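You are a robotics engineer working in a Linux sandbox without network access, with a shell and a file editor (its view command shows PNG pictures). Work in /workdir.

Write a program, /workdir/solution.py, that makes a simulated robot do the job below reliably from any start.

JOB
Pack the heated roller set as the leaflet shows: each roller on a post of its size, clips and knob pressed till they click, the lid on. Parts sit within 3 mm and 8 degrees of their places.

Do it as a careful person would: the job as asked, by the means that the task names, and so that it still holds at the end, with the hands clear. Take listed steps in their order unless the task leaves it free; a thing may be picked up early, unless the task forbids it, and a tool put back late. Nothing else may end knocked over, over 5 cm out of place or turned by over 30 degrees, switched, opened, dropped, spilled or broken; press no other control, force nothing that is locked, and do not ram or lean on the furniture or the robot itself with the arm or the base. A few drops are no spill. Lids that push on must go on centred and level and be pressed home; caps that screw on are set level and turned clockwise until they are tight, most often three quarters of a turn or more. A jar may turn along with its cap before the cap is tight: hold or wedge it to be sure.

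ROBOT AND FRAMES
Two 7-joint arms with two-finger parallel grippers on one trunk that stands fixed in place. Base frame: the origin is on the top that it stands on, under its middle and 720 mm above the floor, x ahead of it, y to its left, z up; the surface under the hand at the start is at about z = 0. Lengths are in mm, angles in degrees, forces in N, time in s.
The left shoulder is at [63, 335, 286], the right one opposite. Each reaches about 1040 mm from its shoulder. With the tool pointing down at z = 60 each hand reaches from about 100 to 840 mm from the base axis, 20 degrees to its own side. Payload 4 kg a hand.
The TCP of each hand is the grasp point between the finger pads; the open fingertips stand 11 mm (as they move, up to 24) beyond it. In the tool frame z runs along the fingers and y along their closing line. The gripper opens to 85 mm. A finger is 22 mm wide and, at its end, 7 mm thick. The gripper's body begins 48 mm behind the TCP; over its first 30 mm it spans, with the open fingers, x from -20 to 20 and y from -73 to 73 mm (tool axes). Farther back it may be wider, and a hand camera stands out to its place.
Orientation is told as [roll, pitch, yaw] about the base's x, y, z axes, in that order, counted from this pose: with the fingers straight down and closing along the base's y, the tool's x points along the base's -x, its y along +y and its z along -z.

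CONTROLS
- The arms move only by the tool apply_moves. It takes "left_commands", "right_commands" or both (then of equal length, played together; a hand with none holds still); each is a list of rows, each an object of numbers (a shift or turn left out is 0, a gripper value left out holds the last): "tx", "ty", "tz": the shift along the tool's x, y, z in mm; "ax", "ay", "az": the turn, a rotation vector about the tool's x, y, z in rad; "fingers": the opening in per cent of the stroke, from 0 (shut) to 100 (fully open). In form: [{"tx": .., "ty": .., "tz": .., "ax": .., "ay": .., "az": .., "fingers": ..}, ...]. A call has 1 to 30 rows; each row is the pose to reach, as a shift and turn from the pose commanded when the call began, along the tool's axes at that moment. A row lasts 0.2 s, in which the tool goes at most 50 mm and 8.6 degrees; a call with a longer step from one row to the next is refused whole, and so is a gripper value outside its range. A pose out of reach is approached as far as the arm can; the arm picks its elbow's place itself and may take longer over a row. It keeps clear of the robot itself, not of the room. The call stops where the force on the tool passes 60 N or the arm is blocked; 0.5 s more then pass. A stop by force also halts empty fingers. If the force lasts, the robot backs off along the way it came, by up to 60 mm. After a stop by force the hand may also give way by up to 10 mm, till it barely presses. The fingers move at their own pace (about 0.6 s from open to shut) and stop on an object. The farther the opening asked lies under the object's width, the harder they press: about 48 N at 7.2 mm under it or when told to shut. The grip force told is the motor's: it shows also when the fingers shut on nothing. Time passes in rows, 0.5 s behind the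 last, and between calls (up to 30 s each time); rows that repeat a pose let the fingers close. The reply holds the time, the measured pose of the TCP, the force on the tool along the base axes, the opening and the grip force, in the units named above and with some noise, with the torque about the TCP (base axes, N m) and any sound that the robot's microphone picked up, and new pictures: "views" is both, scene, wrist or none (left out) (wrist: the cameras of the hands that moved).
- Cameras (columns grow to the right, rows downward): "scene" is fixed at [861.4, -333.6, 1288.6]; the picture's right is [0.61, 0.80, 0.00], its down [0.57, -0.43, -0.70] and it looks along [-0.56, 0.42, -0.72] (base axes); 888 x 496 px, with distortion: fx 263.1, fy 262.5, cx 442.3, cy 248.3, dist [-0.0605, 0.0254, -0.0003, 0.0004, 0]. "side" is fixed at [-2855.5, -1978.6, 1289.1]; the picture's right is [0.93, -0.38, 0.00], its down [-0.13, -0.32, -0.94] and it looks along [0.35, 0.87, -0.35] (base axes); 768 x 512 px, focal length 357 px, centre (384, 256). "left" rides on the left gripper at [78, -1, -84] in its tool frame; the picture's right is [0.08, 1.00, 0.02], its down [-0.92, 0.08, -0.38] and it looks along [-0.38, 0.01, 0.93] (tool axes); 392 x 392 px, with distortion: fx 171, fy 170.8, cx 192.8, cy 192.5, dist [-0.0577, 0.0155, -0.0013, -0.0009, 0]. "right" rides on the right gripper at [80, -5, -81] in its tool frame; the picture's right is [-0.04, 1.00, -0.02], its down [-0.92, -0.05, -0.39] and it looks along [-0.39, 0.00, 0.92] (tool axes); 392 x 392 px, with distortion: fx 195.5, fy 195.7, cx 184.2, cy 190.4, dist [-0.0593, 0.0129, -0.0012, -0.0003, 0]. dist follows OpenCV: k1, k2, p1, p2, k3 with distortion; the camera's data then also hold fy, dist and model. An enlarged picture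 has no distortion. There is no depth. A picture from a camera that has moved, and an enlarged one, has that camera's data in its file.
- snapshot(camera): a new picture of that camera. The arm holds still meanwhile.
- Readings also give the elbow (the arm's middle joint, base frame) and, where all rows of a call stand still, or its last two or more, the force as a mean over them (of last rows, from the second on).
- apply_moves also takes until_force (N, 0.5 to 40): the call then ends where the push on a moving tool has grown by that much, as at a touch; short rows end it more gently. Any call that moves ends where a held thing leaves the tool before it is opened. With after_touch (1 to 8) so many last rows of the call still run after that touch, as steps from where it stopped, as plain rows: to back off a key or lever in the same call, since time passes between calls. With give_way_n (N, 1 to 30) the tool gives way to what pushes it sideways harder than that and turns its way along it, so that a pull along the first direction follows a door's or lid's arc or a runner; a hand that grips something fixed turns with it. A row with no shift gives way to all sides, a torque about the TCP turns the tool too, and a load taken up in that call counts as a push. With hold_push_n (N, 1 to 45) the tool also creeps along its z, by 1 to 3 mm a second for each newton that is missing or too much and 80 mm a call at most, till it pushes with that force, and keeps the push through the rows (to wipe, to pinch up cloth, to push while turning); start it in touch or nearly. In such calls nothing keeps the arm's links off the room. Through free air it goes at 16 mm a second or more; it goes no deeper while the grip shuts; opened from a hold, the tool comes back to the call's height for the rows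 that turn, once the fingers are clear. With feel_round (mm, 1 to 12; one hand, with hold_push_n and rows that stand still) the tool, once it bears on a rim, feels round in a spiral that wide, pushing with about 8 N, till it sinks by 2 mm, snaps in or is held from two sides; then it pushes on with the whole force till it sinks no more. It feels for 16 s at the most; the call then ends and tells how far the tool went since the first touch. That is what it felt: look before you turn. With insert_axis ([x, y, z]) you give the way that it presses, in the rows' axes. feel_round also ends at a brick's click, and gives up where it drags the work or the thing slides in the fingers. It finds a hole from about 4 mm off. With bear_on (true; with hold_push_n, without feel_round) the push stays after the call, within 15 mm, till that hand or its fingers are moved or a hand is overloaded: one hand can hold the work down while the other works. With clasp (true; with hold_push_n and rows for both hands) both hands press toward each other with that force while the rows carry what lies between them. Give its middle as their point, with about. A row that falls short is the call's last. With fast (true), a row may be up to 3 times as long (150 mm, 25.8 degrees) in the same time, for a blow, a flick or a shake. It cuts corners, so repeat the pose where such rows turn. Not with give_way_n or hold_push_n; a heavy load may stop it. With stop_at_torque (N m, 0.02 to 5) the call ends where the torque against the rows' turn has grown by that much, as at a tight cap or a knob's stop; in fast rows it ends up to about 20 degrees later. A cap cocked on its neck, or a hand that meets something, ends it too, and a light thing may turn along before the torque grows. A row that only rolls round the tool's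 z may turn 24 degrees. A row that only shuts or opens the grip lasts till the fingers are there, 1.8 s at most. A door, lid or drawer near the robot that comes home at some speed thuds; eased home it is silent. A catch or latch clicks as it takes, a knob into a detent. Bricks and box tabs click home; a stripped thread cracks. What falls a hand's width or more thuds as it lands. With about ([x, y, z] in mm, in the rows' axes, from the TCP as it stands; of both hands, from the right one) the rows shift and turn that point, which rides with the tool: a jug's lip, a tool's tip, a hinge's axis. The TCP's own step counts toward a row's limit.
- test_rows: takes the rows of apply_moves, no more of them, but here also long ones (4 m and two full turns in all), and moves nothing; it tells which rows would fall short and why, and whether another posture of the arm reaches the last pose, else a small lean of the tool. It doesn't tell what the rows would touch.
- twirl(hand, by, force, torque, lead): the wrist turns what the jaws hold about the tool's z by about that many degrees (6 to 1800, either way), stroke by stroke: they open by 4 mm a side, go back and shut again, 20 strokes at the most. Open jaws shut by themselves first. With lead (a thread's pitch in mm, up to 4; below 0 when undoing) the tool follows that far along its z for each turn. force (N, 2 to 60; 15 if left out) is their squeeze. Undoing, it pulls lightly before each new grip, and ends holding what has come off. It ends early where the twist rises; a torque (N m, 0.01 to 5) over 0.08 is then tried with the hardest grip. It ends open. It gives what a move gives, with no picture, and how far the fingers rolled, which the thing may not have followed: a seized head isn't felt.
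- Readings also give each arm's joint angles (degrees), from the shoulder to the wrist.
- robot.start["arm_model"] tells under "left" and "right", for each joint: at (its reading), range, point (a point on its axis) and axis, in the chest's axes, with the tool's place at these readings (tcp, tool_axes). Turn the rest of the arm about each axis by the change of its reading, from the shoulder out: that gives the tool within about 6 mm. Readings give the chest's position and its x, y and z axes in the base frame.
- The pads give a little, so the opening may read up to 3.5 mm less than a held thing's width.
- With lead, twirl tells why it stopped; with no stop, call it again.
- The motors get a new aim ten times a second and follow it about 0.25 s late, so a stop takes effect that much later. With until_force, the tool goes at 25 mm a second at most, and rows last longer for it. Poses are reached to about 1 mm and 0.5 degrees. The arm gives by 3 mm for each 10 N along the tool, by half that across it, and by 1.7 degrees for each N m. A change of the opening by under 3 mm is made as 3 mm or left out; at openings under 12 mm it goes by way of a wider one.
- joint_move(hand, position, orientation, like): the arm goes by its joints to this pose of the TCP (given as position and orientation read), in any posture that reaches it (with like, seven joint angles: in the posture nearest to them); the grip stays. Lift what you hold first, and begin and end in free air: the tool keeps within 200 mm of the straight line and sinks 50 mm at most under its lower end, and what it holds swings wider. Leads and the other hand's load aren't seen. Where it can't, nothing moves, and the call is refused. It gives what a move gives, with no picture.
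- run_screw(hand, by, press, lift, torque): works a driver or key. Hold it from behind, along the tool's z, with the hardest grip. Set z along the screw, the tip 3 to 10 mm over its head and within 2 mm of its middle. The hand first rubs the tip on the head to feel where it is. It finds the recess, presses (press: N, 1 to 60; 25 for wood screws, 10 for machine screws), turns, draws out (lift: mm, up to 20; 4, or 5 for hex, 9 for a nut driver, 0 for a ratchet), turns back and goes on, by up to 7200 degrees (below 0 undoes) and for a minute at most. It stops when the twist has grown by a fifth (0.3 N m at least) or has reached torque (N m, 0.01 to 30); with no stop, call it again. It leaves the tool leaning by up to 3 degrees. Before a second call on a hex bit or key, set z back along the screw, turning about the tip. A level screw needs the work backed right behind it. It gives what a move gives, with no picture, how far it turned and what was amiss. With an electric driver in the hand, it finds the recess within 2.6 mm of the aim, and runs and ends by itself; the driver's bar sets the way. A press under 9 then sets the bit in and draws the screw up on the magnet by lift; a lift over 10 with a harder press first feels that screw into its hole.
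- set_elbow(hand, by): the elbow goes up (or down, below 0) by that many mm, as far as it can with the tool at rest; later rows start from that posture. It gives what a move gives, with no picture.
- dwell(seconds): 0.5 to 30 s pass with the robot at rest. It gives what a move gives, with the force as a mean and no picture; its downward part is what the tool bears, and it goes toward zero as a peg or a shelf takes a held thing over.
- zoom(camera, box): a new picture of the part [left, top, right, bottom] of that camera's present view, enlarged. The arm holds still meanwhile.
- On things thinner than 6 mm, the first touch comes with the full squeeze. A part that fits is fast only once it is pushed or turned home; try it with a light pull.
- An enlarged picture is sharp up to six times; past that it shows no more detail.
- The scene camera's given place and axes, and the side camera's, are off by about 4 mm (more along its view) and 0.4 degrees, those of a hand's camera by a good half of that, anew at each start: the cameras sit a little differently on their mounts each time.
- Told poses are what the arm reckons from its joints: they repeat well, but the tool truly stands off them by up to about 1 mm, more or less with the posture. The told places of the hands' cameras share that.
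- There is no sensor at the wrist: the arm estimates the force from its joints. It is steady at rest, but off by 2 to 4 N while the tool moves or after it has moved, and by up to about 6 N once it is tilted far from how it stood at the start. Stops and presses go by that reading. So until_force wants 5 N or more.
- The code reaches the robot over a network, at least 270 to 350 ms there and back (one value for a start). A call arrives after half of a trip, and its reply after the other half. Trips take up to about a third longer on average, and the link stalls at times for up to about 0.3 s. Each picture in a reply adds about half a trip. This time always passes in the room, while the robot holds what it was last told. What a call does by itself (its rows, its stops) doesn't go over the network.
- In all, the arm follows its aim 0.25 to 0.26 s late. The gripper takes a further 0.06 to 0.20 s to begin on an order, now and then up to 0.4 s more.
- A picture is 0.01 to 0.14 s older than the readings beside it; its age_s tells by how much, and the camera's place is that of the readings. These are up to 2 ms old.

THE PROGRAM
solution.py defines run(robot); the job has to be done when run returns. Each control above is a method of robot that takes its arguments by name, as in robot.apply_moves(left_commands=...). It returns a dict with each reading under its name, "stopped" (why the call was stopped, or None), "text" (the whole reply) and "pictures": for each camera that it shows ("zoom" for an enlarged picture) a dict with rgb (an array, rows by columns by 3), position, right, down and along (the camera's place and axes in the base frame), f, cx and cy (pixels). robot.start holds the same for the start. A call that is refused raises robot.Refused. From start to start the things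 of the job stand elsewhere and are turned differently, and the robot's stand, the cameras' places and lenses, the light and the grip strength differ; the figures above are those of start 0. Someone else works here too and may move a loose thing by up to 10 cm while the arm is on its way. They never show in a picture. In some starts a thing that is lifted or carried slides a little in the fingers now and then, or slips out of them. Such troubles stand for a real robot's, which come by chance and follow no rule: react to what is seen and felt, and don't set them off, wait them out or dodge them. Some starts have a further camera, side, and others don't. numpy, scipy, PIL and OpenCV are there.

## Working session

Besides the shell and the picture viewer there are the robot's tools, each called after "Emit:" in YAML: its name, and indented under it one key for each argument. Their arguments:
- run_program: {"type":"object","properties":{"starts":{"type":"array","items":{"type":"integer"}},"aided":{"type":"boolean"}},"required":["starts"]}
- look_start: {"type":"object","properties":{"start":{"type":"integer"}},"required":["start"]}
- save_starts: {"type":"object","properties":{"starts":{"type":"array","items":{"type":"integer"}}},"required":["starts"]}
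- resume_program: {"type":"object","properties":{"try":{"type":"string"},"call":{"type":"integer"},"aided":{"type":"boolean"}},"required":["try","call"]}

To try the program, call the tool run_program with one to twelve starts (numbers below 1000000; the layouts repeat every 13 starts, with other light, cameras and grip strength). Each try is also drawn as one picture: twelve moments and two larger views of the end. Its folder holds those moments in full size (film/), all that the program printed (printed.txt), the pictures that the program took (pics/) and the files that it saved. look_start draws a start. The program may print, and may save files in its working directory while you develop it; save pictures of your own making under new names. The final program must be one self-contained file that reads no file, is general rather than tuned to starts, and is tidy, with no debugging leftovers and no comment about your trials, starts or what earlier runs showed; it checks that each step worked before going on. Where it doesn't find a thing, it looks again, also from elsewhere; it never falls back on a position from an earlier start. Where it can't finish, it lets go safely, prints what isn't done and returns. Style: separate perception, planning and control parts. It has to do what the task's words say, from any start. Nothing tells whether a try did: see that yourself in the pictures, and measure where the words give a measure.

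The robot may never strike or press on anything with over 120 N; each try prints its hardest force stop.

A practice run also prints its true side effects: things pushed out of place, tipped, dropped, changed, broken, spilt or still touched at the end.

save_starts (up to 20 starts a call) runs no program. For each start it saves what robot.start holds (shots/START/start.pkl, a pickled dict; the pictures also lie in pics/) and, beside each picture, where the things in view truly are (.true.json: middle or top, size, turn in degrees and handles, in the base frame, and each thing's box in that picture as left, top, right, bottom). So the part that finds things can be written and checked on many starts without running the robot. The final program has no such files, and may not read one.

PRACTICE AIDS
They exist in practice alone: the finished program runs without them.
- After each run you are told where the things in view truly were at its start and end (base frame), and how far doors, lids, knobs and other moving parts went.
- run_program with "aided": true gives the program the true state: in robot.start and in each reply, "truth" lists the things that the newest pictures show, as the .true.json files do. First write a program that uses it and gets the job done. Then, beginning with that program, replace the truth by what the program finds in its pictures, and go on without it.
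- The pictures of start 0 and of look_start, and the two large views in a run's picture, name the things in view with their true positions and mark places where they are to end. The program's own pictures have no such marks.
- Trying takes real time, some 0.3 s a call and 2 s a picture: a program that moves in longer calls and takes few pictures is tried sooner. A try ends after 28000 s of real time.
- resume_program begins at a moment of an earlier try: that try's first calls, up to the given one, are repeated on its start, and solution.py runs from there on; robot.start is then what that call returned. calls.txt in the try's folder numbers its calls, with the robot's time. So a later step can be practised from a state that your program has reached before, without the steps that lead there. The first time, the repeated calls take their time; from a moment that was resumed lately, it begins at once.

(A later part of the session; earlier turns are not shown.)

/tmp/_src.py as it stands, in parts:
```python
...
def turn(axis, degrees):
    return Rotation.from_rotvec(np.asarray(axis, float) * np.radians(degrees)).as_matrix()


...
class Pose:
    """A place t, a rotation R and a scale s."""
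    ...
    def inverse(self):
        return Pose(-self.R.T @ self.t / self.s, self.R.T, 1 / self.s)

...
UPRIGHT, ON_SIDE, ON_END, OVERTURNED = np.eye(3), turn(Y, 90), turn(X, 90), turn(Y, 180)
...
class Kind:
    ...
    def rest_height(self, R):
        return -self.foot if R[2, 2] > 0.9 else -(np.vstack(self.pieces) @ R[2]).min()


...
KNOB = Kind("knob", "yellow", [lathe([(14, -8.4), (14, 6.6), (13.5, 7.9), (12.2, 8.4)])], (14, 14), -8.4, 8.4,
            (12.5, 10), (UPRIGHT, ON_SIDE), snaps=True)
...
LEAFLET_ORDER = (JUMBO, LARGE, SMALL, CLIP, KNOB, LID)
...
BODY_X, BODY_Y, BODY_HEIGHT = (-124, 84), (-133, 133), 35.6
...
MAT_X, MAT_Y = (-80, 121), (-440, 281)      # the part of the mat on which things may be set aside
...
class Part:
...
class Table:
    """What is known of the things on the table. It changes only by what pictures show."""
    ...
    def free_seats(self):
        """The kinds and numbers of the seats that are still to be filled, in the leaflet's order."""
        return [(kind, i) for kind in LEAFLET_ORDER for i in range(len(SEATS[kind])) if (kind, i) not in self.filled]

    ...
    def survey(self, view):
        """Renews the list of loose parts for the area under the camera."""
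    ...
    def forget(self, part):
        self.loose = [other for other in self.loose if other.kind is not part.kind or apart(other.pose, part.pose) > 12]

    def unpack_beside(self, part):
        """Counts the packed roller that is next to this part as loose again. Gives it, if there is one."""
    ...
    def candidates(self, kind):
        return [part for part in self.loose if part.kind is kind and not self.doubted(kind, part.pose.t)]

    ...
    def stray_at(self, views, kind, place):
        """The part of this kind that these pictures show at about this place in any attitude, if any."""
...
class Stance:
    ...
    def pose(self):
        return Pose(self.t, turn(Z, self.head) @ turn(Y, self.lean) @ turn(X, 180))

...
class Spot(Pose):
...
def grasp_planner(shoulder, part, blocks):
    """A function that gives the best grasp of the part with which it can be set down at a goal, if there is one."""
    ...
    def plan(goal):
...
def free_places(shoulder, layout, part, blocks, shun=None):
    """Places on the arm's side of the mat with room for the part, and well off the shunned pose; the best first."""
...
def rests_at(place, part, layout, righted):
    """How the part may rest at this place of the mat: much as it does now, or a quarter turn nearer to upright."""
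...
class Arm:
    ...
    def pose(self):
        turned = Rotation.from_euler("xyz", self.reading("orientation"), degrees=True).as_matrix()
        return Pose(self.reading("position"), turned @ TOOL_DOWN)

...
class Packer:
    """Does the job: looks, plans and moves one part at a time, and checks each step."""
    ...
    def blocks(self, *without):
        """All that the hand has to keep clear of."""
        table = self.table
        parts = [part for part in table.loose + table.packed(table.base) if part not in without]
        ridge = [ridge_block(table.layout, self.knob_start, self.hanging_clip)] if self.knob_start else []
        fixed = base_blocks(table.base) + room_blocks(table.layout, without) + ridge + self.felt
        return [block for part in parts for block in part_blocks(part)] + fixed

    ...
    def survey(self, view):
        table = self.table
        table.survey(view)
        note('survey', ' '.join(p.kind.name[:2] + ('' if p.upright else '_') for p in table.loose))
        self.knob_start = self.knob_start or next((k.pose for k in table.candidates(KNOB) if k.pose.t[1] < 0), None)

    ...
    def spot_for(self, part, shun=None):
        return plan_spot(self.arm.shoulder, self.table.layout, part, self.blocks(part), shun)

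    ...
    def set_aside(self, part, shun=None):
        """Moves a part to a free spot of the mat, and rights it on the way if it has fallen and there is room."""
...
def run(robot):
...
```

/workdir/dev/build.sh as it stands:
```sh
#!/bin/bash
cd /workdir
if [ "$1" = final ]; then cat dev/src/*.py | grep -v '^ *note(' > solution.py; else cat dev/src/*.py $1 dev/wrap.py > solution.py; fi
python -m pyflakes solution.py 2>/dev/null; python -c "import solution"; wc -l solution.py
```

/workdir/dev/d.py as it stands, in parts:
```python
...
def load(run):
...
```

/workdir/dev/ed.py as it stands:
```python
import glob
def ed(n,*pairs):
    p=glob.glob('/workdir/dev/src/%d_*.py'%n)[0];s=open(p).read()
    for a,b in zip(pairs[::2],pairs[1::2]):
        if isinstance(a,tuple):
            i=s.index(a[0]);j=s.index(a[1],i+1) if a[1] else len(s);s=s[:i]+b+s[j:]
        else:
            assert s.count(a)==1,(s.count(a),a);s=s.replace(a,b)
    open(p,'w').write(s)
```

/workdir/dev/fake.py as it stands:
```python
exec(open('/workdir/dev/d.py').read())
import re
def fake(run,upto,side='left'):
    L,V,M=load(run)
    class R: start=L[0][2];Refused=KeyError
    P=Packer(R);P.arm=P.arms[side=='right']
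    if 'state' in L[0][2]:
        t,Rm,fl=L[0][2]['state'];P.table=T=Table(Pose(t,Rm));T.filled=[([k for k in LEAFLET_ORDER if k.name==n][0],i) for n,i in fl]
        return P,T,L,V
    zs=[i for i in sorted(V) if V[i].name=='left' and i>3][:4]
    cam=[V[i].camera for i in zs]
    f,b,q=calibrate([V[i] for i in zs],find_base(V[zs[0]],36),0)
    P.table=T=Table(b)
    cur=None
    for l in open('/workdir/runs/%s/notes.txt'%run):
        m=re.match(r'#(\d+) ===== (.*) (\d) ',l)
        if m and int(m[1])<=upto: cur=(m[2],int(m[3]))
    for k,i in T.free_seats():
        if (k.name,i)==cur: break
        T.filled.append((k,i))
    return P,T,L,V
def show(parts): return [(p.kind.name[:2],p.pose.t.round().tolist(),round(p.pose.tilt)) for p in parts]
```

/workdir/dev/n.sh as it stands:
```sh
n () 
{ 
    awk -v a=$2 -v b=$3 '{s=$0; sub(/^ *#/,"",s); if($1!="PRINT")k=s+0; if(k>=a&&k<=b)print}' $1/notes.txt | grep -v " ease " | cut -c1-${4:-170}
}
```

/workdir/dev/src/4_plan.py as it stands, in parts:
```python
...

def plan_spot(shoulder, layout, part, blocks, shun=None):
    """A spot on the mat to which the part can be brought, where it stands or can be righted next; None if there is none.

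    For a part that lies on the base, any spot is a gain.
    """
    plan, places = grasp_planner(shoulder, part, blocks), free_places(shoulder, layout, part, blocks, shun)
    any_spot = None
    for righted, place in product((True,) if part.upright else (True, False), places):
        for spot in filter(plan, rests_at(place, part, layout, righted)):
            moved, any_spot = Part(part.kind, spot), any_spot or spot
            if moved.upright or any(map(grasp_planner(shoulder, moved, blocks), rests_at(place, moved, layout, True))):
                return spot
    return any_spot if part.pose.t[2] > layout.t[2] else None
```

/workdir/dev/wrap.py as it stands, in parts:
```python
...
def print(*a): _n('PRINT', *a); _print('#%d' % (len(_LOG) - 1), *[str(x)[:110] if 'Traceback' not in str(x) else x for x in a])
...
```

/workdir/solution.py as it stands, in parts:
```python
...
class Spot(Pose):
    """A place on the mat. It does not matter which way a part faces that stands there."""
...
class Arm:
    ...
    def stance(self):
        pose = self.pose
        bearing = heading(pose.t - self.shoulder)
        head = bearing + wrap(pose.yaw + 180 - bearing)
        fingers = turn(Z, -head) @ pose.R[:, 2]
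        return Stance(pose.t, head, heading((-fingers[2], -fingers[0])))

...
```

```bash
cd /workdir/dev; PYTHONPATH=. python - <<'E'
from ed import ed
ed(6,"neighbour = not spot and not part.upright and self.table.unpack_beside(part)","neighbour = not spot and not shun and self.table.unpack_beside(part)",
"            self.set_aside(neighbour)\n","            self.set_aside(neighbour, part.pose)\n")
E
cat > t15.py <<'E'
exec(open('fake.py').read())
import time
P,T,L,V=fake('031_start28',687,'right')
P.knob_start=Pose(np.array([328.77,-329.96,14.2]))
s=max(j for j in V if j<=687 and V[j].kind=='snapshot');T.survey(V[652]);T.survey(V[s]);k=T.candidates(KNOB)[0];T.forget(k)
p=T.stray_at([V[j] for j in (683,685,687)],KNOB,k.pose.t);T.loose.append(p);print(show(T.loose),T.layout.inverse(p.pose.t),T.layout.inverse(P.knob_start.t),T.layout.t,T.layout.yaw,MAT_X,MAT_Y)
B=P.blocks(p);plan=grasp_planner(P.arm.shoulder,p,B)
for x in np.arange(MAT_X[0],MAT_X[1],20):
    row=''
    for y in np.arange(MAT_Y[0],BODY_Y[0],40):
        q=T.layout((x,y,-BODY_HEIGHT))
        a=[s for s in rests_at(q,p,T.layout,False) if plan(s)]
        b=[s for s in a if any(map(grasp_planner(P.arm.shoulder,Part(KNOB,s),B),rests_at(q,Part(KNOB,s),T.layout,True)))]
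        row+=' %d/%d'%(len(a),len(b))
    print('%4d'%x,row,flush=True)
print(np.arange(MAT_Y[0],BODY_Y[0],40))
E
timeout 560 python t15.py; cd ../runs; grep -v "^held\|^base\|^gripped" 031_start28/printed.txt | tail -40 | cut -c1-200
```

```text
stray knob [ 342.39 -250.33   15.94] [ 0.01 -0.03  1.  ] 1.42
socket 0.479 1.0
[('kn', [342.0, -250.0, 16.0], 178)] [ -19.08 -436.13  -25.97] [ -42.41 -513.47  -27.71] [307.58 184.83  41.91] 7.078760202513209 (-80, 121) (-440, 281)
 -80  1/0 1/0 1/0 1/0 1/0 1/0 1/0 1/1
 -60  0/0 0/0 1/0 1/0 1/0 1/0 1/0 1/1
 -40  1/0 1/0 1/0 1/0 1/0 1/0 1/1 1/1
 -20  1/0 1/0 1/0 1/0 1/0 1/0 1/1 1/1
   0  1/0 1/0 1/0 1/0 1/1 1/1 1/1 1/1
  20  1/0 1/0 1/0 1/0 1/0 1/1 1/1 1/1
  40  1/0 1/1 1/0 1/0 1/0 1/1 1/1 1/1
  60  1/0 1/0 1/0 1/0 1/0 1/1 1/1 1/1
  80  1/0 1/0 1/0 1/0 1/0 1/1 1/1 1/1
 100  1/0 1/0 1/0 1/0 1/0 1/1 1/1 1/1
 120  1/0 1/0 1/0 1/0 1/0 1/1 1/1 1/1
[-440 -400 -360 -320 -280 -240 -200 -160]
#29 Setback with the jumbo roller: the jumbo roller has moved
#45 Setback with the jumbo roller: DROP row 5
#78 Setback with the jumbo roller: DROP row 14
#184 Setback with the jumbo roller: DROP row 14
#223 Setback with the jumbo roller: the jumbo roller cannot be set down as it is held
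#374 Setback with the small roller: DROP row 8
#425 Setback with the small roller: DROP row 13
#479 Setback with the clip: DROP row 4
#604 Setback with the knob: DROP row 12
#624 Setback with the knob: DROP row 6
#666 Setback with the knob: there is no room to move the knob
#687 Setback with the knob: there is no room to move the knob
#708 Setback with the knob: there is no room to move the knob
#730 Setback with the knob: there is no room to move the knob
#751 Setback with the knob: there is no room to move the knob
#772 Setback with the knob: there is no room to move the knob
#793 Setback with the knob: there is no room to move the knob
#814 Setback with the knob: there is no room to move the knob
#836 Setback with the knob: there is no room to move the knob
#857 Setback with the knob: there is no room to move the knob
#860 Not packed: knob, lid
```

```bash
cd /workdir/dev; sed -n 95,264p src/1_models.py
```

```text
    def nudged(self, d, axes):
        """Changed by a shift d[:3] and a turn d[3:6] along the given axes, and by d[6] in scale."""
        return Pose(self.t + axes @ d[:3], turn(axes @ d[3:6], 1) @ self.R, self.s * (1 + sum(d[6:])))


def apart(a, b):
    """The level distance between two poses."""
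    return np.hypot(*(a.t - b.t)[:2])


def lathe(profile, sides=48):
    """The corners of a round body with the given (radius, height) profile."""
    a = np.linspace(0, 2 * np.pi, sides, endpoint=False)
    return np.vstack([np.c_[r * np.cos(a), r * np.sin(a), np.full(sides, z)] for r, z in profile])


def extrusion(profile, half_length):
    """The corners of a prism along y with the given (x, z) profile."""
    return np.array([(x, y, z) for x, z in profile for y in (-half_length, half_length)], float)


def rounded_box(half, radius):
    a = np.radians(np.arange(-90, 91, 22.5))
    ball = lathe(zip(radius * np.cos(a), radius * np.sin(a)), 16)
    return np.vstack([ball[(ball * s >= -1e-9).all(1)] + s * (np.array(half) - radius)
                      for s in lattice((-1, 1), (-1, 1), (-1, 1))])


UPRIGHT, ON_SIDE, ON_END, OVERTURNED = np.eye(3), turn(Y, 90), turn(X, 90), turn(Y, 180)


@dataclass(frozen=True, eq=False)
class Kind:
    """A kind of part. Its frame is at the middle of what is seen of it, z up, y along it."""
    name: str
    colour: str
    pieces: list            # convex bodies that make its outline in a picture
    half: tuple             # half its footprint as it stands
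    foot: float             # heights of its ends
    top: float
    depths: tuple           # how far under its top the fingertips go, the best first
    rests: tuple            # the ways in which it can lie
    jaws: tuple = ()        # the axes along which the fingers may shut on it, the best first; none if round
    bore: float = 0.0
    snaps: bool = False     # has to be pressed till it clicks
    creases: tuple = ()     # further edges: each by its two ends and the side from which it shows

    @property
    def radius(self):
        return np.linalg.norm(np.vstack(self.pieces), axis=1).max()

    def rest_height(self, R):
        return -self.foot if R[2, 2] > 0.9 else -(np.vstack(self.pieces) @ R[2]).min()


def roller(name, colour, radius, bore):
    return Kind(name, colour, [lathe([(radius, -30), (radius, 30)])], (radius, radius), -30, 30,
                (24, 15), (UPRIGHT, ON_SIDE), bore=bore)


def clip_pieces():
    wing = [(3.3, 2.5), (5.8, 2.5), (8.55, 16.4), (6.1, 16.4)]
    teeth = [(2.4, -1.5), (6.4, -1.5), (6.4, -12), (5.2, -16.5), (3.6, -16.5), (2.4, -13)]
    hinge = [(x, z) for x in (-6.2, 6.2) for z in (-1.5, 2.2)]
    halves = [extrusion(wing, 11), extrusion(teeth, 14)]
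    return halves + [p * (-1, 1, 1) for p in halves] + [extrusion(hinge, 13.9)]


def clip_creases():
    tops = [((x, -10, 16.4), (x, 10, 16.4), Z) for x in (-6.1, 6.1)]
    face = [((8.55, -10, 16.4), (8.55, 10, 16.4)), ((6.4, -13, -1.5), (6.4, 13, -1.5))]
    face += [((6, y, 3.5), (8.5, y, 16)) for y in (-11, 11)] + [((6.4, y, -2), (6.4, y, -12)) for y in (-14, 14)]
    return tuple(tops + [(*np.multiply(ends, (side, 1, 1)), side * X + 0.5 * Z) for ends in face for side in (1, -1)])


JUMBO = roller("jumbo roller", "pink", 19, 12.4)
LARGE = roller("large roller", "teal", 15, 9.4)
SMALL = roller("small roller", "yellow", 11.5, 6.6)
CLIP = Kind("clip", "white", clip_pieces(), (8.5, 14), -16.5, 16.5, (11, 8.5),
            (UPRIGHT, turn(Y, 86), ON_END, OVERTURNED), jaws=(Y, X), snaps=True, creases=clip_creases())
KNOB = Kind("knob", "yellow", [lathe([(14, -8.4), (14, 6.6), (13.5, 7.9), (12.2, 8.4)])], (14, 14), -8.4, 8.4,
            (12.5, 10), (UPRIGHT, ON_SIDE), snaps=True)
LID_ROOF = -10.8        # the clear cover's top, from the middle of the handle
ROOF_CORNERS = [(x, y, LID_ROOF) for x, y in ((75, 115), (-75, 115), (-75, -115), (75, -115))]
LID = Kind("lid", "plum", [rounded_box((7.9, 27.9, 10.8), 4.2)], (75, 115), -80.4, 10.8, (18,), (UPRIGHT,), jaws=(X,),
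           creases=tuple((ROOF_CORNERS[i - 1], ROOF_CORNERS[i], Z) for i in range(4)))
LEAFLET_ORDER = (JUMBO, LARGE, SMALL, CLIP, KNOB, LID)

# The base. Its frame is at the middle of the hot plate, x away from the clip rail, z up.
PLATE_HALF = (68.0, 107.8)
RIM_HEIGHT, RIM_WIDTH = 4.6, 3.0
BODY_X, BODY_Y, BODY_HEIGHT = (-124, 84), (-133, 133), 35.6
POST_HEIGHT, POST_TAPER = 49.4, 2.3
RAIL_X, RAIL_Y, RAIL_HEIGHT, BLOCK_HEIGHT = -103.0, (-64, 126), 19.6, 23.6
SLOTS_Y = (97, 53, 9, -35)
PIN, PIN_PROFILE = np.array([-103.0, -98.0, 0.0]), [(3, -0.4), (3, 9.4), (2.35, 10.4)]
POST_ROWS = {JUMBO: 45.0, LARGE: -5.0, SMALL: -49.0}
SEATS = {kind: [Pose(np.array([x, y, -kind.foot])) for y in (-84, -28, 28, 84)]
         for kind, x in POST_ROWS.items()}
SEATS[CLIP] = [Pose(np.array([RAIL_X, y, RAIL_HEIGHT + 3.0])) for y in SLOTS_Y]
SEATS[KNOB] = [Pose(PIN + (1.0 - KNOB.foot) * Z)]
SEATS[LID] = [Pose((-0.4 - LID.foot) * Z)]

# Room to leave: for the leaflet, which leans back behind the base, and for the robot's own stand.
LEAFLET_X, LEAFLET_Y, LEAFLET_HEIGHT, LEAFLET_SLOPE = 165, (-150, 330), 260, 0.5
STAND_REACH = 130
MAT_X, MAT_Y = (-80, 121), (-440, 281)      # the part of the mat on which things may be set aside
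RIDGE_HEIGHT = 20.0


def table_level(base):
    return base.t[2] - base.s * BODY_HEIGHT


@dataclass(frozen=True, eq=False)
class Part:
    kind: Kind
    pose: Pose

    @property
    def pieces(self):
        return [self.pose(piece) for piece in self.kind.pieces]

    @property
    def corners(self):
        return np.vstack(self.pieces)

    @property
    def extent(self):
        """Points that span all that is seen of it."""
        return np.vstack([self.corners] + [self.pose(crease[:2]) for crease in self.kind.creases])

    @property
    def footprint(self):
        (a, b), foot = self.kind.half, self.kind.foot
        return self.pose(lattice((-a, a), (-b, b), (foot,)))

    @property
    def top(self):
        return self.corners[:, 2].max()

    @property
    def upright(self):
        return self.pose.tilt < 20


# The hand, in the tool frame.
STROKE = 85.2
PAD_HALF_WIDTH, PAD_LENGTH = 11.0, 37.5
TOOL_DOWN = np.diag([-1.0, 1.0, -1.0])


def fingertip(gap):
    """How far beyond the TCP the fingertips stand at this opening."""
    return np.sqrt(57.5 ** 2 - (gap / 2 - 5.5) ** 2) - 33.0


def hand_boxes(gap):
    """The hand as boxes, each given by its x, y and z ranges; the pads come first."""
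    y, tip, w = gap / 2, fingertip(gap), PAD_HALF_WIDTH
    finger = [((-w, w), (y, y + 7), (tip - 37, tip)),
              ((-8, 8), (y + 7, y + 13), (tip - 37, tip - 6)),
              ((-18, 18), (y - 1, y + 16), (tip - 60, tip - 37)),
              ((-14, 14), (y + 16, y + 34), (tip - 60, tip - 43)),
              ((-20, 20), (10, 48 + y * 0.6), (-95, tip - 60)),
              ((-20, 20), (40, 63 + y * 0.25), (-95, tip - 75))]
    boxes = [(bx, (side * by[0], side * by[1]), bz) for bx, by, bz in finger for side in (1, -1)]
    return boxes + [((-20, 20), (-42, 42), (-95, -48)),        # palm
                    ((-56, 45), (-45, 45), (-160, -82)),       # body
                    ((62, 100), (-20, 20), (-115, -76))]       # camera
```

```bash
cd /workdir/dev; sed -i 's/^B=P.blocks(p);/T.loose.append(Part(LID,Pose(np.array([476,-198,T.base.t[2]-BODY_HEIGHT+80.4]),T.layout.R)))\nB=P.blocks(p);print([T.layout.inverse(q)[:2].round().tolist() for q in free_places(P.arm.shoulder,T.layout,p,B)]);/' t15.py; sed -i 's/np.arange(MAT_Y\[0\],BODY_Y\[0\],40)/np.arange(-340,BODY_Y[0],20)/g' t15.py; timeout 560 python t15.py; ls ../runs/031_start28/ ../runs/031_start28/film
```

```text
stray knob [ 342.39 -250.33   15.94] [ 0.01 -0.03  1.  ] 1.42
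socket 0.479 1.0
[('kn', [342.0, -250.0, 16.0], 178)] [ -19.08 -436.13  -25.97] [ -42.41 -513.47  -27.71] [307.58 184.83  41.91] 7.078760202513209 (-80, 121) (-440, 281)
[[20.0, -200.0], [80.0, -200.0], [120.0, -240.0], [-40.0, -200.0], [120.0, -160.0], [60.0, -260.0], [-0.0, -260.0]]
 -80  1/0 1/0 1/0 1/0 1/0 1/0 1/0 1/0 1/0 1/1 1/0
 -60  1/0 1/0 1/0 1/0 1/0 1/0 1/0 1/0 1/0 1/1 1/0
 -40  1/0 1/0 1/0 1/0 1/0 1/0 1/0 1/0 1/0 1/0 1/0
 -20  1/0 1/0 1/0 1/0 1/0 1/0 1/0 1/0 1/0 1/0 1/0
   0  1/0 1/0 1/0 1/0 1/0 1/0 1/0 1/0 1/0 1/0 1/0
  20  1/0 1/0 1/0 1/0 1/0 1/0 1/0 1/0 1/0 1/0 1/0
  40  0/0 0/0 0/0 1/0 1/0 1/0 1/0 1/0 1/0 1/0 1/0
  60  0/0 0/0 0/0 0/0 1/0 1/0 1/0 1/0 1/0 1/0 1/0
  80  0/0 0/0 0/0 0/0 1/0 1/0 1/0 1/0 1/0 1/0 1/1
 100  0/0 0/0 0/0 0/0 1/0 1/0 1/0 1/0 1/0 1/0 1/0
 120  0/0 0/0 0/0 0/0 1/0 1/0 1/0 1/0 1/0 1/0 1/0
[-340 -320 -300 -280 -260 -240 -220 -200 -180 -160 -140]
../runs/031_start28/:
calls.txt
film
film.png
log.pkl
notes.txt
pics
printed.txt
solution.py

../runs/031_start28/film:
00_0s.png
01_52s.png
02_117s.png
03_195s.png
04_305s.png
05_481s.png
06_737s.png
07_914s.png
08_1133s.png
09_1414s.png
10_1872s.png
11_2279s.png
```

```bash
cd /workdir/dev; sed -n '1,/^B=P.blocks/p' t15.py > t16.py; cat >> t16.py <<'E'
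for arm in P.arms[::-1]:
  pl=free_places(P.arm.shoulder,T.layout,p,B)
  for q in pl:
    t=time.time()
    m=Part(KNOB,rests_at(q,p,T.layout,False)[0]);pl2=free_places(arm.shoulder,T.layout,m,B);pn=grasp_planner(arm.shoulder,m,B)
    print(arm.name,T.layout.inverse(q)[:2].round(),[sum(pn(s) is not None for s in rests_at(r,m,T.layout,True)) for r in pl2],round(time.time()-t,1),flush=True)
E
timeout 560 python t16.py; python - <<'E'
import json,glob
for s in range(13):
    f=glob.glob(f'/workdir/shots/{s}/pics/*scene*.true.json')
    if not f: continue
    d=json.load(open(f[0]))
    L=d if isinstance(d,list) else d.get('things',d)
    try: print(s,[(t['name'],t.get('middle',t.get('top'))) for t in L if 'lid' in t['name'] or 'base' in t['name']])
    except Exception as e: print(s,str(d)[:300]);break
E
```

```text
stray knob [ 342.39 -250.33   15.94] [ 0.01 -0.03  1.  ] 1.42
socket 0.479 1.0
[('kn', [342.0, -250.0, 16.0], 178)] [ -19.08 -436.13  -25.97] [ -42.41 -513.47  -27.71] [307.58 184.83  41.91] 7.078760202513209 (-80, 121) (-440, 281)
[[20.0, -200.0], [80.0, -200.0], [120.0, -240.0], [-40.0, -200.0], [120.0, -160.0], [60.0, -260.0], [-0.0, -260.0]]
right [  20. -200.] [0, 0, 0, 0, 0, 0, 0] 3.1
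right [  80. -200.] [0, 0, 0, 0, 0, 0, 0] 2.8
right [ 120. -240.] [0, 0, 0, 0, 0, 0, 0] 1.9
right [ -40. -200.] [0, 0, 0, 0, 0, 0, 0] 2.8
right [ 120. -160.] [0, 1, 0, 0, 2, 1, 0] 4.3
right [  60. -260.] [0, 0, 0, 0, 0, 0, 0] 2.0
right [  -0. -260.] [0, 0, 0, 0, 0, 0, 0] 1.8
left [  20. -200.] [0, 0, 0, 0, 0, 0, 0] 3.1
left [  80. -200.] [0, 0, 0, 0, 0, 0, 0] 2.9
left [ 120. -240.] [0, 0, 0, 0, 0, 0, 0] 1.9
left [ -40. -200.] [0, 0, 0, 0, 0, 0, 0] 2.9
left [ 120. -160.] [0, 0, 0, 0, 0, 0, 0] 3.0
left [  60. -260.] [0, 0, 0, 0, 0, 0, 0] 2.2
left [  -0. -260.] [0, 0, 0, 0, 0, 0, 0] 2.7
0 [('roller set lid', None)]
1 [('roller set lid', None)]
2 [('roller set lid', None)]
3 [('roller set lid', None)]
4 [('roller set lid', None)]
5 [('roller set lid', None)]
6 [('roller set lid', None)]
7 [('roller set lid', None)]
8 [('roller set lid', None)]
9 [('roller set lid', None)]
10 [('roller set lid', None)]
11 [('roller set lid', None)]
12 [('roller set lid', None)]
```

```bash
cd /workdir/dev; PYTHONPATH=. python - <<'E'
from ed import ed
ed(4,"""            if moved.upright or any(map(grasp_planner(shoulder, moved, blocks), rests_at(place, moved, layout, True))):
""","""            onward = (rest for other in places for rest in rests_at(other, moved, layout, True))
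            if moved.upright or any(map(grasp_planner(shoulder, moved, blocks), onward)):
""")
E
./build.sh; sed -n '1,/^B=P.blocks/p' t15.py > t16.py; cat >> t16.py <<'E'
for i in range(3):
    t=time.time();s=P.spot_for(p);print(s and (T.layout.inverse(s.t).round(),s.tilt),time.time()-t,flush=True)
    if not s: break
    T.loose.remove(p);p=Part(KNOB,s);T.loose.append(p)
E
timeout 560 python t16.py; cd ../runs; cat 031_start31/printed.txt | cut -c1-150; . ../dev/n.sh; n 031_start31 400 432 170
```

```text
2132 solution.py
stray knob [ 342.39 -250.33   15.94] [ 0.01 -0.03  1.  ] 1.42
socket 0.479 1.0
[('kn', [342.0, -250.0, 16.0], 178)] [ -19.08 -436.13  -25.97] [ -42.41 -513.47  -27.71] [307.58 184.83  41.91] 7.078760202513209 (-80, 121) (-440, 281)
[[20.0, -200.0], [80.0, -200.0], [120.0, -240.0], [-40.0, -200.0], [120.0, -160.0], [60.0, -260.0], [-0.0, -260.0]]
(array([ 120., -160.,  -27.]), np.float64(180.0)) 15.017212390899658
(array([ 120., -140.,  -27.]), np.float64(180.0)) 22.540672302246094
(array([ 120., -140.,  -27.]), np.float64(180.0)) 28.055551767349243
#33 Setback with the jumbo roller: DROP row 20
#84 Setback with the jumbo roller: DROP row 6
#122 Setback with the jumbo roller: the jumbo roller has moved
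#236 Setback with the large roller: DROP row 7
#366 Setback with the small roller: DROP row 11
#385 Setback with the small roller: there is no room to move the small roller
#439 Setback with the small roller: there is no room to move the small roller
#453 Setback with the small roller: there is no room to move the small roller
#466 Setback with the small roller: there is no room to move the small roller
#479 Setback with the small roller: there is no room to move the small roller
#492 Setback with the small roller: there is no room to move the small roller
#505 Setback with the small roller: there is no room to move the small roller
#518 Setback with the small roller: there is no room to move the small roller
#531 Setback with the small roller: there is no room to move the small roller
#545 Setback with the small roller: there is no room to move the small roller
#558 Setback with the small roller: there is no room to move the small roller
#571 Setback with the small roller: there is no room to move the small roller
#584 Setback with the small roller: there is no room to move the small roller
#597 Setback with the small roller: there is no room to move the small roller
#600 Not packed: small roller, clip, clip, clip, clip, knob, lid
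#401 held [ 0.05 -0.32  0.11] [-0.36  0.14  0.  ] 0.93 | vs truth [-0.55  0.16 -0.11] 153.0 1
#402 base [-0.32 -0.64  0.  ] -0.201 0.903
#403 felt [0.19 0.18 0.22] [-0.3  0.2  1. ]
#404 held [-0.06 -0.22 -0.12] [-0.13  0.19  0.  ] 0.908 | vs truth [-0.2  -0.32 -0.5 ] 153.0 1
#404 place 0.0 0.221 [326.61 136.44  76.76]
#405 felt [0.28 0.   0.3 ] [ 0.9 -1.3  2.8]
#408 seated? 0.695 0.925
#408 fits? small roller [ 0.16  0.1  -0.44] 0.0 -0.0 -0.437
#408 ===== small roller 2 814.0
#409 drift [ 20.   -0.6  27.1 118.3   0.3  62.5   7. ]
#411 survey sm cl cl kn sm li
#415 take small roller [459.01 390.78  39.67] [-0.06 -0.11 -0.91] -0.0 0.0 0.8 grasp 0.0 0 16.0 | vs truth [ 0.01 -0.22 -0.33] -87.0 0
#417 felt [0.29 0.12 0.14] [ 0.  -0.7  1.8]
#418 gripped -0.378 30.8 [-0.2 -0.8  2. ]
#420 held [ 0.04 -0.45  0.09] [-0.38  0.   -0.  ] 0.901 | vs truth [-0.34 -0.29 -0.21] -86.0 0
#421 base [ 0.09  0.36 -0.66] 0.141 0.921
#422 felt [-0.11 -0.13 -0.59] [ 0.5 -0.6  2. ]
#423 held [-0.02  0.1  -0.03] [-0.2   0.08 -0.  ] 0.865 | vs truth [-0.81 -0.58 -0.07] -86.0 0
#423 place 0.0 -0.171 [322.2  192.49  76.1 ]
#424 felt [ 0.17 -0.19  0.76] [-1.3 -1.4  5.9]
#428 seated? 0.72 0.925
#428 fits? small roller [ 0.05 -0.08  0.19] 0.0 -0.0 0.191
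#428 ===== small roller 3 850.2
#429 drift [ 25.   -1.1  31.7 118.4   0.8  62.4   6.4]
#431 survey cl cl kn sm li
```

```bash
cd /workdir/dev; PYTHONPATH=. python - <<'E'
import re
f='src/4_plan.py';s=open(f).read()
i=s.index('def plan_spot')
s=s[:i]+'''def plan_spot(shoulder, layout, part, blocks, shun=None):
    """A spot on the mat to which the part can be brought; None if no spot is a gain.

    Best is one where it stands or can be righted next. Any will do that rights it by a quarter turn or gets it off the base.
    """
    plan, places = grasp_planner(shoulder, part, blocks), free_places(shoulder, layout, part, blocks, shun)

    def spots(lying, righted):
        return (spot for place in places for spot in rests_at(place, lying, layout, righted))
    for righted in (True,) if part.upright else (True, False):
        any_spot = None
        for spot in filter(plan, spots(part, righted)):
            moved, any_spot = Part(part.kind, spot), any_spot or spot
            if moved.upright or any(map(grasp_planner(shoulder, moved, blocks), spots(moved, True))):
                return spot
        if any_spot and (righted or part.pose.t[2] > layout.t[2]):
            return any_spot
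    return None
'''
open(f,'w').write(s)
E
./build.sh; sed -i 's/range(3)/range(4)/' t16.py; timeout 560 python t16.py
```

```text
2136 solution.py
stray knob [ 342.39 -250.33   15.94] [ 0.01 -0.03  1.  ] 1.42
socket 0.479 1.0
[('kn', [342.0, -250.0, 16.0], 178)] [ -19.08 -436.13  -25.97] [ -42.41 -513.47  -27.71] [307.58 184.83  41.91] 7.078760202513209 (-80, 121) (-440, 281)
[[20.0, -200.0], [80.0, -200.0], [120.0, -240.0], [-40.0, -200.0], [120.0, -160.0], [60.0, -260.0], [-0.0, -260.0]]
(array([ 120., -160.,  -27.]), np.float64(180.0)) 14.974185228347778
(array([  40., -200.,  -22.]), np.float64(89.99999999999999)) 8.95486044883728
None 161.72943091392517
```

```bash
cd /workdir/dev; sed -n '1,/^B=P.blocks/p' t15.py > t17.py; cat >> t17.py <<'E'
import solution as S
pl=free_places(P.arm.shoulder,T.layout,p,B)
B0=[b for b in B if b.pose.t[2]<70 or np.hypot(*(b.pose.t[:2]-(476,-198)))>30]
for name,BB in (('nolid',B0),('lid',B)):
 for up in (0,3):
  for q in pl[:4]:
    t=time.time();row=[]
    for s in rests_at(q,p,T.layout,True):
        m=Part(KNOB,s);pn=grasp_planner(P.arm.shoulder,m,BB)
        g=[pn(Spot(r.t+up*Z,r.R,r.s)) for o in pl for r in rests_at(o,m,T.layout,True)]
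        g=[x for x in g if x]
        row.append('%d(%d)'%(len(g),g[0].stance.lean) if g else '-')
    m=Part(KNOB,rests_at(q,p,T.layout,False)[0]);pn=grasp_planner(P.arm.shoulder,m,BB)
    n=sum(pn(Spot(r.t+up*Z,r.R,r.s)) is not None for o in pl for r in rests_at(o,m,T.layout,True))
    print(name,up,T.layout.inverse(q)[:2].round(),row,'overturned',n,round(time.time()-t,1),flush=True)
E
timeout 560 python t17.py
```

```text
stray knob [ 342.39 -250.33   15.94] [ 0.01 -0.03  1.  ] 1.42
socket 0.479 1.0
[('kn', [342.0, -250.0, 16.0], 178)] [ -19.08 -436.13  -25.97] [ -42.41 -513.47  -27.71] [307.58 184.83  41.91] 7.078760202513209 (-80, 121) (-440, 281)
[[20.0, -200.0], [80.0, -200.0], [120.0, -240.0], [-40.0, -200.0], [120.0, -160.0], [60.0, -260.0], [-0.0, -260.0]]
nolid 0 [  20. -200.] ['-', '7(-53)', '-', '-', '-', '-', '-', '7(-53)'] overturned 25 42.5
nolid 0 [  80. -200.] ['-', '-', '-', '-', '-', '-', '-', '7(-53)'] overturned 25 40.1
nolid 0 [ 120. -240.] ['7(-53)', '-', '-', '-', '-', '-', '-', '7(-53)'] overturned 25 47.7
nolid 0 [ -40. -200.] ['-', '-', '-', '-', '-', '-', '-', '-'] overturned 18 32.4
nolid 3 [  20. -200.] ['-', '7(-45)', '-', '-', '-', '-', '-', '7(-45)'] overturned 26 37.7
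nolid 3 [  80. -200.] ['-', '7(-45)', '-', '-', '-', '-', '-', '7(-45)'] overturned 25 35.0
nolid 3 [ 120. -240.] ['7(-45)', '-', '-', '-', '7(-45)', '-', '-', '7(-45)'] overturned 25 38.1
nolid 3 [ -40. -200.] ['-', '-', '-', '-', '-', '-', '-', '7(-45)'] overturned 22 29.9
lid 0 [  20. -200.] ['-', '7(-53)', '-', '-', '-', '-', '-', '-'] overturned 0 35.5
lid 0 [  80. -200.] ['-', '-', '-', '-', '-', '-', '-', '-'] overturned 0 27.2
lid 0 [ 120. -240.] ['6(-53)', '-', '-', '-', '-', '-', '-', '-'] overturned 0 23.9
lid 0 [ -40. -200.] ['-', '-', '-', '-', '-', '-', '-', '-'] overturned 0 31.1
lid 3 [  20. -200.] ['-', '7(-45)', '-', '-', '-', '-', '-', '-'] overturned 0 32.3
lid 3 [  80. -200.] ['-', '7(-45)', '-', '-', '-', '-', '-', '-'] overturned 0 25.9
lid 3 [ 120. -240.] ['7(-45)', '-', '-', '-', '-', '-', '-', '-'] overturned 0 21.1
lid 3 [ -40. -200.] ['-', '-', '-', '-', '-', '-', '-', '7(-45)'] overturned 0 31.0
```

```bash
cd /workdir/dev; sed -n 1,94p src/1_models.py; sed -n '1,/^B=P.blocks/p' t15.py > t17.py; cat >> t17.py <<'E'
import cProfile,pstats
pl=free_places(P.arm.shoulder,T.layout,p,B)
def go():
    for s in rests_at(pl[0],p,T.layout,True)[:4]:
        m=Part(KNOB,s);pn=grasp_planner(P.arm.shoulder,m,B)
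        g=[pn(r) for o in pl for r in rests_at(o,m,T.layout,True)]
cProfile.run('go()','/tmp/prof');pstats.Stats('/tmp/prof').sort_stats('cumtime').print_stats(16)
E
timeout 560 python t17.py | tail -24 | cut -c1-140
```

```text
"""Packs the heated roller set: rollers by size, clips, knob, then the lid.

The file has four parts: models (the shapes of the kit and of the hand), perception (pictures to
poses), planning (grasps that are in reach and clear of the rest) and control (the moves, each one
checked). Lengths are in mm, angles in degrees and forces in N.
"""
from contextlib import suppress
from dataclasses import dataclass, field, replace
from functools import lru_cache
from itertools import islice, product

import cv2
import numpy as np
from scipy.ndimage import gaussian_filter1d, map_coordinates, median_filter
from scipy.optimize import minimize
from scipy.spatial.transform import Rotation

# ======================================================================================
# Models
# ======================================================================================

X, Y, Z = np.eye(3)


def turn(axis, degrees):
    return Rotation.from_rotvec(np.asarray(axis, float) * np.radians(degrees)).as_matrix()


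def unit(v):
    return v / np.maximum(np.linalg.norm(v, axis=-1, keepdims=True), 1e-9)


def angle_between(a, b):
    return np.degrees(np.arccos(np.clip(unit(a) @ unit(b), -1, 1)))


def swing(a, b):
    """The shortest turn that takes the direction a to b."""
    return turn(unit(np.cross(a, b) + 1e-6 * np.cross(a, Y)), angle_between(a, b))


def wrap(degrees, period=360):
    return (degrees + period / 2) % period - period / 2


def heading(v):
    return np.degrees(np.arctan2(v[1], v[0]))


def steps(reach, step):
    return np.arange(-int(reach / step), int(reach / step) + 1) * float(step)


def lattice(xs=(0,), ys=(0,), zs=(0,)):
    return np.stack(np.meshgrid(xs, ys, zs, indexing="ij"), -1).reshape(-1, 3).astype(float)


def best_first(scored):
    """The things of these (score, thing) pairs by falling score."""
    return [thing for _, thing in sorted(scored, key=lambda pair: -pair[0])]


@dataclass(frozen=True, eq=False)
class Pose:
    """A place t, a rotation R and a scale s."""
    t: np.ndarray = field(default_factory=lambda: np.zeros(3))
    R: np.ndarray = field(default_factory=lambda: np.eye(3))
    s: float = 1.0

    def __call__(self, points):
        return self.s * np.asarray(points, float) @ self.R.T + self.t

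    def __matmul__(self, other):
        return Pose(self(other.t), self.R @ other.R, self.s * other.s)

    @property
    def inverse(self):
        return Pose(-self.R.T @ self.t / self.s, self.R.T, 1 / self.s)

    @property
    def yaw(self):
        return heading(self.R[:, 1]) - 90

    @property
    def tilt(self):
        return angle_between(self.R[:, 2], Z)

    @property
    def rotation(self):
        return Rotation.from_matrix(self.R).as_rotvec(degrees=True)

    def shifted(self, by):
        return Pose(self.t + by, self.R, self.s)

         8131055 function calls in 23.965 seconds

   Ordered by: cumulative time
   List reduced from 141 to 16 due to restriction <16>

   ncalls  tottime  percall  cumtime  percall filename:lineno(function)
        1    0.000    0.000   24.020   24.020 {built-in method builtins.exec}
        1    0.000    0.000   24.020   24.020 <string>:1(<module>)
        1    0.000    0.000   24.020   24.020 /workdir/dev/t17.py:11(go)
       28    0.030    0.001   24.011    0.858 /tmp/_src.py:1347(plan)
     3455    0.097    0.000   22.719    0.007 /tmp/_src.py:1228(best_stance)
    19458    2.211    0.000   17.763    0.001 /tmp/_src.py:1214(room_round)
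   150840    3.968    0.000   15.307    0.000 /tmp/_src.py:1148(distance)
   671985    8.380    0.000    8.380    0.000 {method 'reduce' of 'numpy.ufunc' objects}
   152019    0.053    0.000    5.753    0.000 {method 'max' of 'numpy.ndarray' objects}
    36690    0.215    0.000    4.425    0.000 /tmp/_src.py:1129(in_reach)
    30161    0.448    0.000    2.900    0.000 /tmp/_src.py:1117(posture)
   413855    2.030    0.000    2.083    0.000 /tmp/_src.py:25(turn)
   105865    0.329    0.000    1.978    0.000 /tmp/_src.py:1087(pose)
     1134    0.003    0.000    1.765    0.002 /tmp/_src.py:1340(taking)
```

```bash
cd /workdir/dev; PYTHONPATH=. python - <<'E'
from ed import ed
ed(4,"""        local = self.pose.inverse(points)
        q = abs(local[..., :2]) - self.half + self.radius
        aside = np.linalg.norm(np.maximum(q, 0), axis=-1) + np.minimum(q.max(-1), 0) - self.radius
        above = local[..., 2]
        return np.hypot(np.maximum(aside, 0), np.maximum(above, 0)) + np.minimum(np.maximum(aside, above), 0)
""","""        x, y, above = self.pose.inverse(points).T
        aside = corner_distance(abs(x) - self.half[0] + self.radius, abs(y) - self.half[1] + self.radius)
        return corner_distance(aside - self.radius, above)
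""","""# ---- room ----

""",'''# ---- room ----

def corner_distance(a, b):
    """The signed distance of the points (a, b) from the quarter plane in which both are negative."""
    return np.sqrt(np.maximum(a, 0) ** 2 + np.maximum(b, 0) ** 2) + np.minimum(np.maximum(a, b), 0)


''')
E
./build.sh; timeout 560 python t17.py | tail -24 | cut -c1-140; cat fake.py; ls ../runs | tail -30
```

```text
2139 solution.py
         6924335 function calls in 14.373 seconds

   Ordered by: cumulative time
   List reduced from 142 to 16 due to restriction <16>

   ncalls  tottime  percall  cumtime  percall filename:lineno(function)
        1    0.000    0.000   14.425   14.425 {built-in method builtins.exec}
        1    0.000    0.000   14.425   14.425 <string>:1(<module>)
        1    0.000    0.000   14.425   14.425 /workdir/dev/t17.py:11(go)
       28    0.024    0.001   14.417    0.515 /tmp/_src.py:1350(plan)
     3455    0.088    0.000   13.184    0.004 /tmp/_src.py:1231(best_stance)
    19458    2.149    0.000    8.376    0.000 /tmp/_src.py:1217(room_round)
   150840    0.972    0.000    5.970    0.000 /tmp/_src.py:1153(distance)
    36690    0.207    0.000    4.307    0.000 /tmp/_src.py:1129(in_reach)
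   301680    3.070    0.000    3.070    0.000 /tmp/_src.py:1141(corner_distance)
    30161    0.432    0.000    2.833    0.000 /tmp/_src.py:1117(posture)
   413855    1.967    0.000    2.018    0.000 /tmp/_src.py:25(turn)
   105865    0.320    0.000    1.918    0.000 /tmp/_src.py:1087(pose)
   229982    1.553    0.000    1.584    0.000 /tmp/_src.py:70(__call__)
    64532    0.196    0.000    1.141    0.000 /tmp/_src.py:33(angle_between)
     1134    0.002    0.000    1.071    0.001 /tmp/_src.py:1343(taking)
   131385    0.251    0.000    0.739    0.000 /tmp/_src.py:29(unit)


exec(open('/workdir/dev/d.py').read())
import re
def fake(run,upto,side='left'):
    L,V,M=load(run)
    class R: start=L[0][2];Refused=KeyError
    P=Packer(R);P.arm=P.arms[side=='right']
    if 'state' in L[0][2]:
        t,Rm,fl=L[0][2]['state'];P.table=T=Table(Pose(t,Rm));T.filled=[([k for k in LEAFLET_ORDER if k.name==n][0],i) for n,i in fl]
        return P,T,L,V
    zs=[i for i in sorted(V) if V[i].name=='left' and i>3][:4]
    cam=[V[i].camera for i in zs]
    f,b,q=calibrate([V[i] for i in zs],find_base(V[zs[0]],36),0)
    P.table=T=Table(b)
    cur=None
    for l in open('/workdir/runs/%s/notes.txt'%run):
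        m=re.match(r'#(\d+) ===== (.*) (\d) ',l)
        if m and int(m[1])<=upto: cur=(m[2],int(m[3]))
    for k,i in T.free_seats():
        if (k.name,i)==cur: break
        T.filled.append((k,i))
    return P,T,L,V
def show(parts): return [(p.kind.name[:2],p.pose.t.round().tolist(),round(p.pose.tilt)) for p in parts]
015_start0
016_start10
016_start14
016_start19
016_start9
017_start2
018_start2
019_start2
020_start2
021_start5
022_start1
022_start3
022_start6
022_start9
023_start6
024_start6
025_start6
026_start6
027_start6
028_start6
029_start6
030_start26
030_start27
030_start28
030_start31
030_start34
030_start38
031_start28
031_start31
031_start38
```

```bash
cd /workdir/dev; cat > mktables.py <<'E'
exec(open('fake.py').read())
import pickle
out=[]
for run in ['030_start%d'%s for s in (26,27,28,31,34,38)]+['022_start%d'%s for s in (3,6,9)]+['016_start10']:
    P,T,L,V=fake(run,5,'right')
    for i in sorted(V):
        if V[i].kind=='snapshot' and V[i].name=='right' and V[i].camera.t[1]<T.base.t[1]-250:
            T.survey(V[i]);break
    print(run,T.base.t.round(),round(T.base.yaw),[(p.kind.name[:2],T.layout.inverse(p.pose.t)[:2].round().tolist()) for p in T.loose if not p.kind.bore])
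    out.append((run,T.base.t,T.base.R,[(p.kind.name,p.pose.t,p.pose.R) for p in T.loose]))
pickle.dump(out,open('/tmp/tables.pkl','wb'))
E
timeout 560 python mktables.py | grep start
```

```text
030_start26 [377. 162.  48.] 2 [('kn', [-34.0, -518.0]), ('cl', [-42.0, -315.0]), ('cl', [-42.0, -366.0]), ('cl', [-42.0, -417.0]), ('cl', [-42.0, -467.0]), ('li', [80.0, -415.0])]
030_start27 [295. 153.  43.] 0 [('kn', [-32.0, -507.0]), ('cl', [-42.0, -355.0]), ('cl', [-42.0, -306.0]), ('cl', [-42.0, -404.0]), ('cl', [-42.0, -454.0]), ('li', [76.0, -403.0])]
030_start28 [308. 185.  42.] 7 [('kn', [-43.0, -513.0]), ('cl', [-43.0, -346.0]), ('cl', [-58.0, -397.0]), ('cl', [-70.0, -300.0]), ('cl', [-27.0, -442.0]), ('li', [73.0, -393.0])]
030_start31 [373. 169.  46.] 5 [('kn', [-46.0, -525.0]), ('cl', [-42.0, -349.0]), ('cl', [-43.0, -301.0]), ('cl', [-64.0, -390.0]), ('cl', [-33.0, -451.0]), ('li', [73.0, -397.0])]
030_start34 [360. 207.  39.] 8 [('kn', [-43.0, -522.0]), ('cl', [-42.0, -398.0]), ('cl', [-30.0, -438.0]), ('cl', [-50.0, -351.0]), ('cl', [-55.0, -304.0]), ('li', [73.0, -398.0])]
030_start38 [304. 132.  43.] -2 [('kn', [-45.0, -517.0]), ('cl', [-42.0, -444.0]), ('cl', [-30.0, -401.0]), ('cl', [-51.0, -337.0]), ('cl', [-58.0, -290.0]), ('li', [73.0, -396.0])]
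022_start3 [309. 179.  38.] 7 [('kn', [-38.0, -507.0]), ('cl', [-42.0, -307.0]), ('cl', [-42.0, -355.0]), ('cl', [-42.0, -405.0]), ('cl', [-42.0, -455.0]), ('li', [75.0, -393.0])]
022_start6 [300. 147.  43.] 0 [('kn', [-40.0, -518.0]), ('cl', [-43.0, -348.0]), ('cl', [-59.0, -294.0]), ('cl', [-43.0, -445.0]), ('cl', [-61.0, -386.0]), ('li', [73.0, -396.0])]
022_start9 [391. 125.  41.] -3 [('kn', [-40.0, -504.0]), ('cl', [-41.0, -386.0]), ('cl', [-41.0, -433.0]), ('cl', [-59.0, -341.0]), ('cl', [-54.0, -291.0]), ('li', [72.0, -386.0])]
016_start10 [305. 146.  46.] -1 [('kn', [-36.0, -505.0]), ('cl', [-41.0, -303.0]), ('cl', [-41.0, -351.0]), ('cl', [-40.0, -400.0]), ('cl', [-40.0, -449.0]), ('li', [76.0, -399.0])]
```

```bash
cd /workdir/dev; cat > plansim.py <<'E'
# planning only: can a fallen part be righted?  usage: plansim.py KIND seed [NAME=value ...]
exec(open('fake.py').read())
import pickle,time
kind=eval(sys.argv[1]);rng=np.random.default_rng(int(sys.argv[2]))
for a in sys.argv[3:]: exec(a)
L,V,M=load('030_start26')
class R: start=L[0][2];Refused=KeyError
ok=n=0
for run,t,Rm,loose in pickle.load(open('/tmp/tables.pkl','rb')):
    P=Packer(R);P.table=T=Table(Pose(t,Rm))
    T.loose=[Part([k for k in LEAFLET_ORDER if k.name==nm][0],Pose(a,b)) for nm,a,b in loose]
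    P.knob_start=T.candidates(KNOB)[0].pose
    o=LEAFLET_ORDER.index(kind)
    T.filled=[(k,i) for k,i in T.free_seats() if LEAFLET_ORDER.index(k)<o]
    T.loose=[p for p in T.loose if LEAFLET_ORDER.index(p.kind)>o]+T.candidates(kind)[2:]
    rest=(kind.rests[1:]+(OVERTURNED,)*(kind is KNOB));Rr=turn(Z,rng.uniform(0,360))@rest[rng.integers(len(rest))]
    q=T.layout((rng.uniform(-100,40),rng.uniform(-255,-165),-BODY_HEIGHT))
    p=Part(kind,Pose(q+kind.rest_height(Rr)*Z,Rr));T.loose.append(p);log=[round(p.pose.tilt)];t0=time.time()
    for i in range(6):
        for arm in P.arms[::-1]:
            P.arm=arm;s=P.spot_for(p)
            if s: break
        if not s: break
        log.append((arm.name[0],T.layout.inverse(s.t)[:2].round().astype(int).tolist(),round(s.tilt)))
        T.loose.remove(p);p=Part(kind,s);T.loose.append(p)
        if p.upright: break
    n+=1;ok+=p.upright
    print(run,t[:2].round(),p.upright,log,round(time.time()-t0),flush=True)
print(ok,n)
E
(timeout 1500 python plansim.py KNOB 1 > /tmp/a.txt 2>&1 &) ; timeout 570 python plansim.py KNOB 1 TURNING_RADIUS=520 > /tmp/b.txt 2>&1; cat /tmp/a.txt /tmp/b.txt
```

```text
030_start26 [377. 162.] True [180, ('r', [120, -160], 180), ('r', [120, -220], 90), ('r', [0, -200], 90), ('r', [40, -220], 0)] 79
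030_start27 [295. 153.] True [180, ('r', [120, -140], 180), ('r', [100, -200], 90), ('r', [120, -260], 90), ('r', [120, -220], 0)] 61
030_start28 [308. 185.] True [180, ('r', [120, -160], 180), ('r', [100, -200], 90), ('l', [40, -200], 90), ('l', [40, -200], 0)] 188
030_start31 [373. 169.] True [180, ('r', [120, -140], 180), ('r', [-20, -200], 90), ('r', [-20, -200], 90), ('r', [-20, -200], 0)] 25
030_start34 [360. 207.] True [90, ('r', [-40, -200], 90), ('r', [-40, -200], 0)] 9
030_start38 [304. 132.] True [90, ('l', [-60, -200], 90), ('l', [-60, -200], 0)] 96
030_start26 [377. 162.] True [180, ('r', [120, -160], 180), ('r', [120, -220], 90), ('r', [120, -160], 90), ('r', [120, -220], 0)] 70
030_start27 [295. 153.] True [180, ('r', [120, -140], 180), ('r', [60, -200], 90), ('r', [60, -200], 90), ('r', [120, -140], 0)] 51
030_start28 [308. 185.] True [180, ('r', [120, -140], 180), ('r', [60, -200], 90), ('r', [0, -200], 90), ('r', [120, -200], 0)] 61
030_start31 [373. 169.] True [180, ('r', [120, -140], 180), ('r', [-20, -200], 90), ('r', [-20, -200], 90), ('r', [100, -200], 0)] 58
030_start34 [360. 207.] True [90, ('r', [120, -160], 90), ('r', [100, -200], 0)] 53
030_start38 [304. 132.] True [90, ('l', [40, -220], 90), ('l', [100, -200], 0)] 136
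```

```bash
cd /workdir/dev; timeout 570 python plansim.py CLIP 2 > /tmp/b.txt 2>&1; tail -n +7 /tmp/a.txt; cat /tmp/b.txt
```

```text
022_start3 [309. 179.] True [90, ('l', [40, -200], 90), ('l', [40, -200], 0)] 144
030_start26 [377. 162.] True [86, ('r', [40, -220], 0)] 1
030_start27 [295. 153.] True [86, ('r', [100, -200], 90), ('r', [40, -200], 0)] 2
030_start28 [308. 185.] True [90, ('r', [20, -200], 90), ('r', [20, -200], 0)] 6
030_start31 [373. 169.] True [86, ('r', [-20, -200], 90), ('r', [-20, -200], 0)] 3
030_start34 [360. 207.] True [86, ('r', [-80, -200], 0)] 2
030_start38 [304. 132.] True [90, ('r', [100, -200], 90), ('r', [100, -200], 0)] 2
022_start3 [309. 179.] False [180] 20
022_start6 [300. 147.] False [180] 18
022_start9 [391. 125.] True [90, ('r', [40, -200], 0)] 1
016_start10 [305. 146.] True [86, ('r', [100, -200], 90), ('r', [40, -200], 0)] 2
8 10
```

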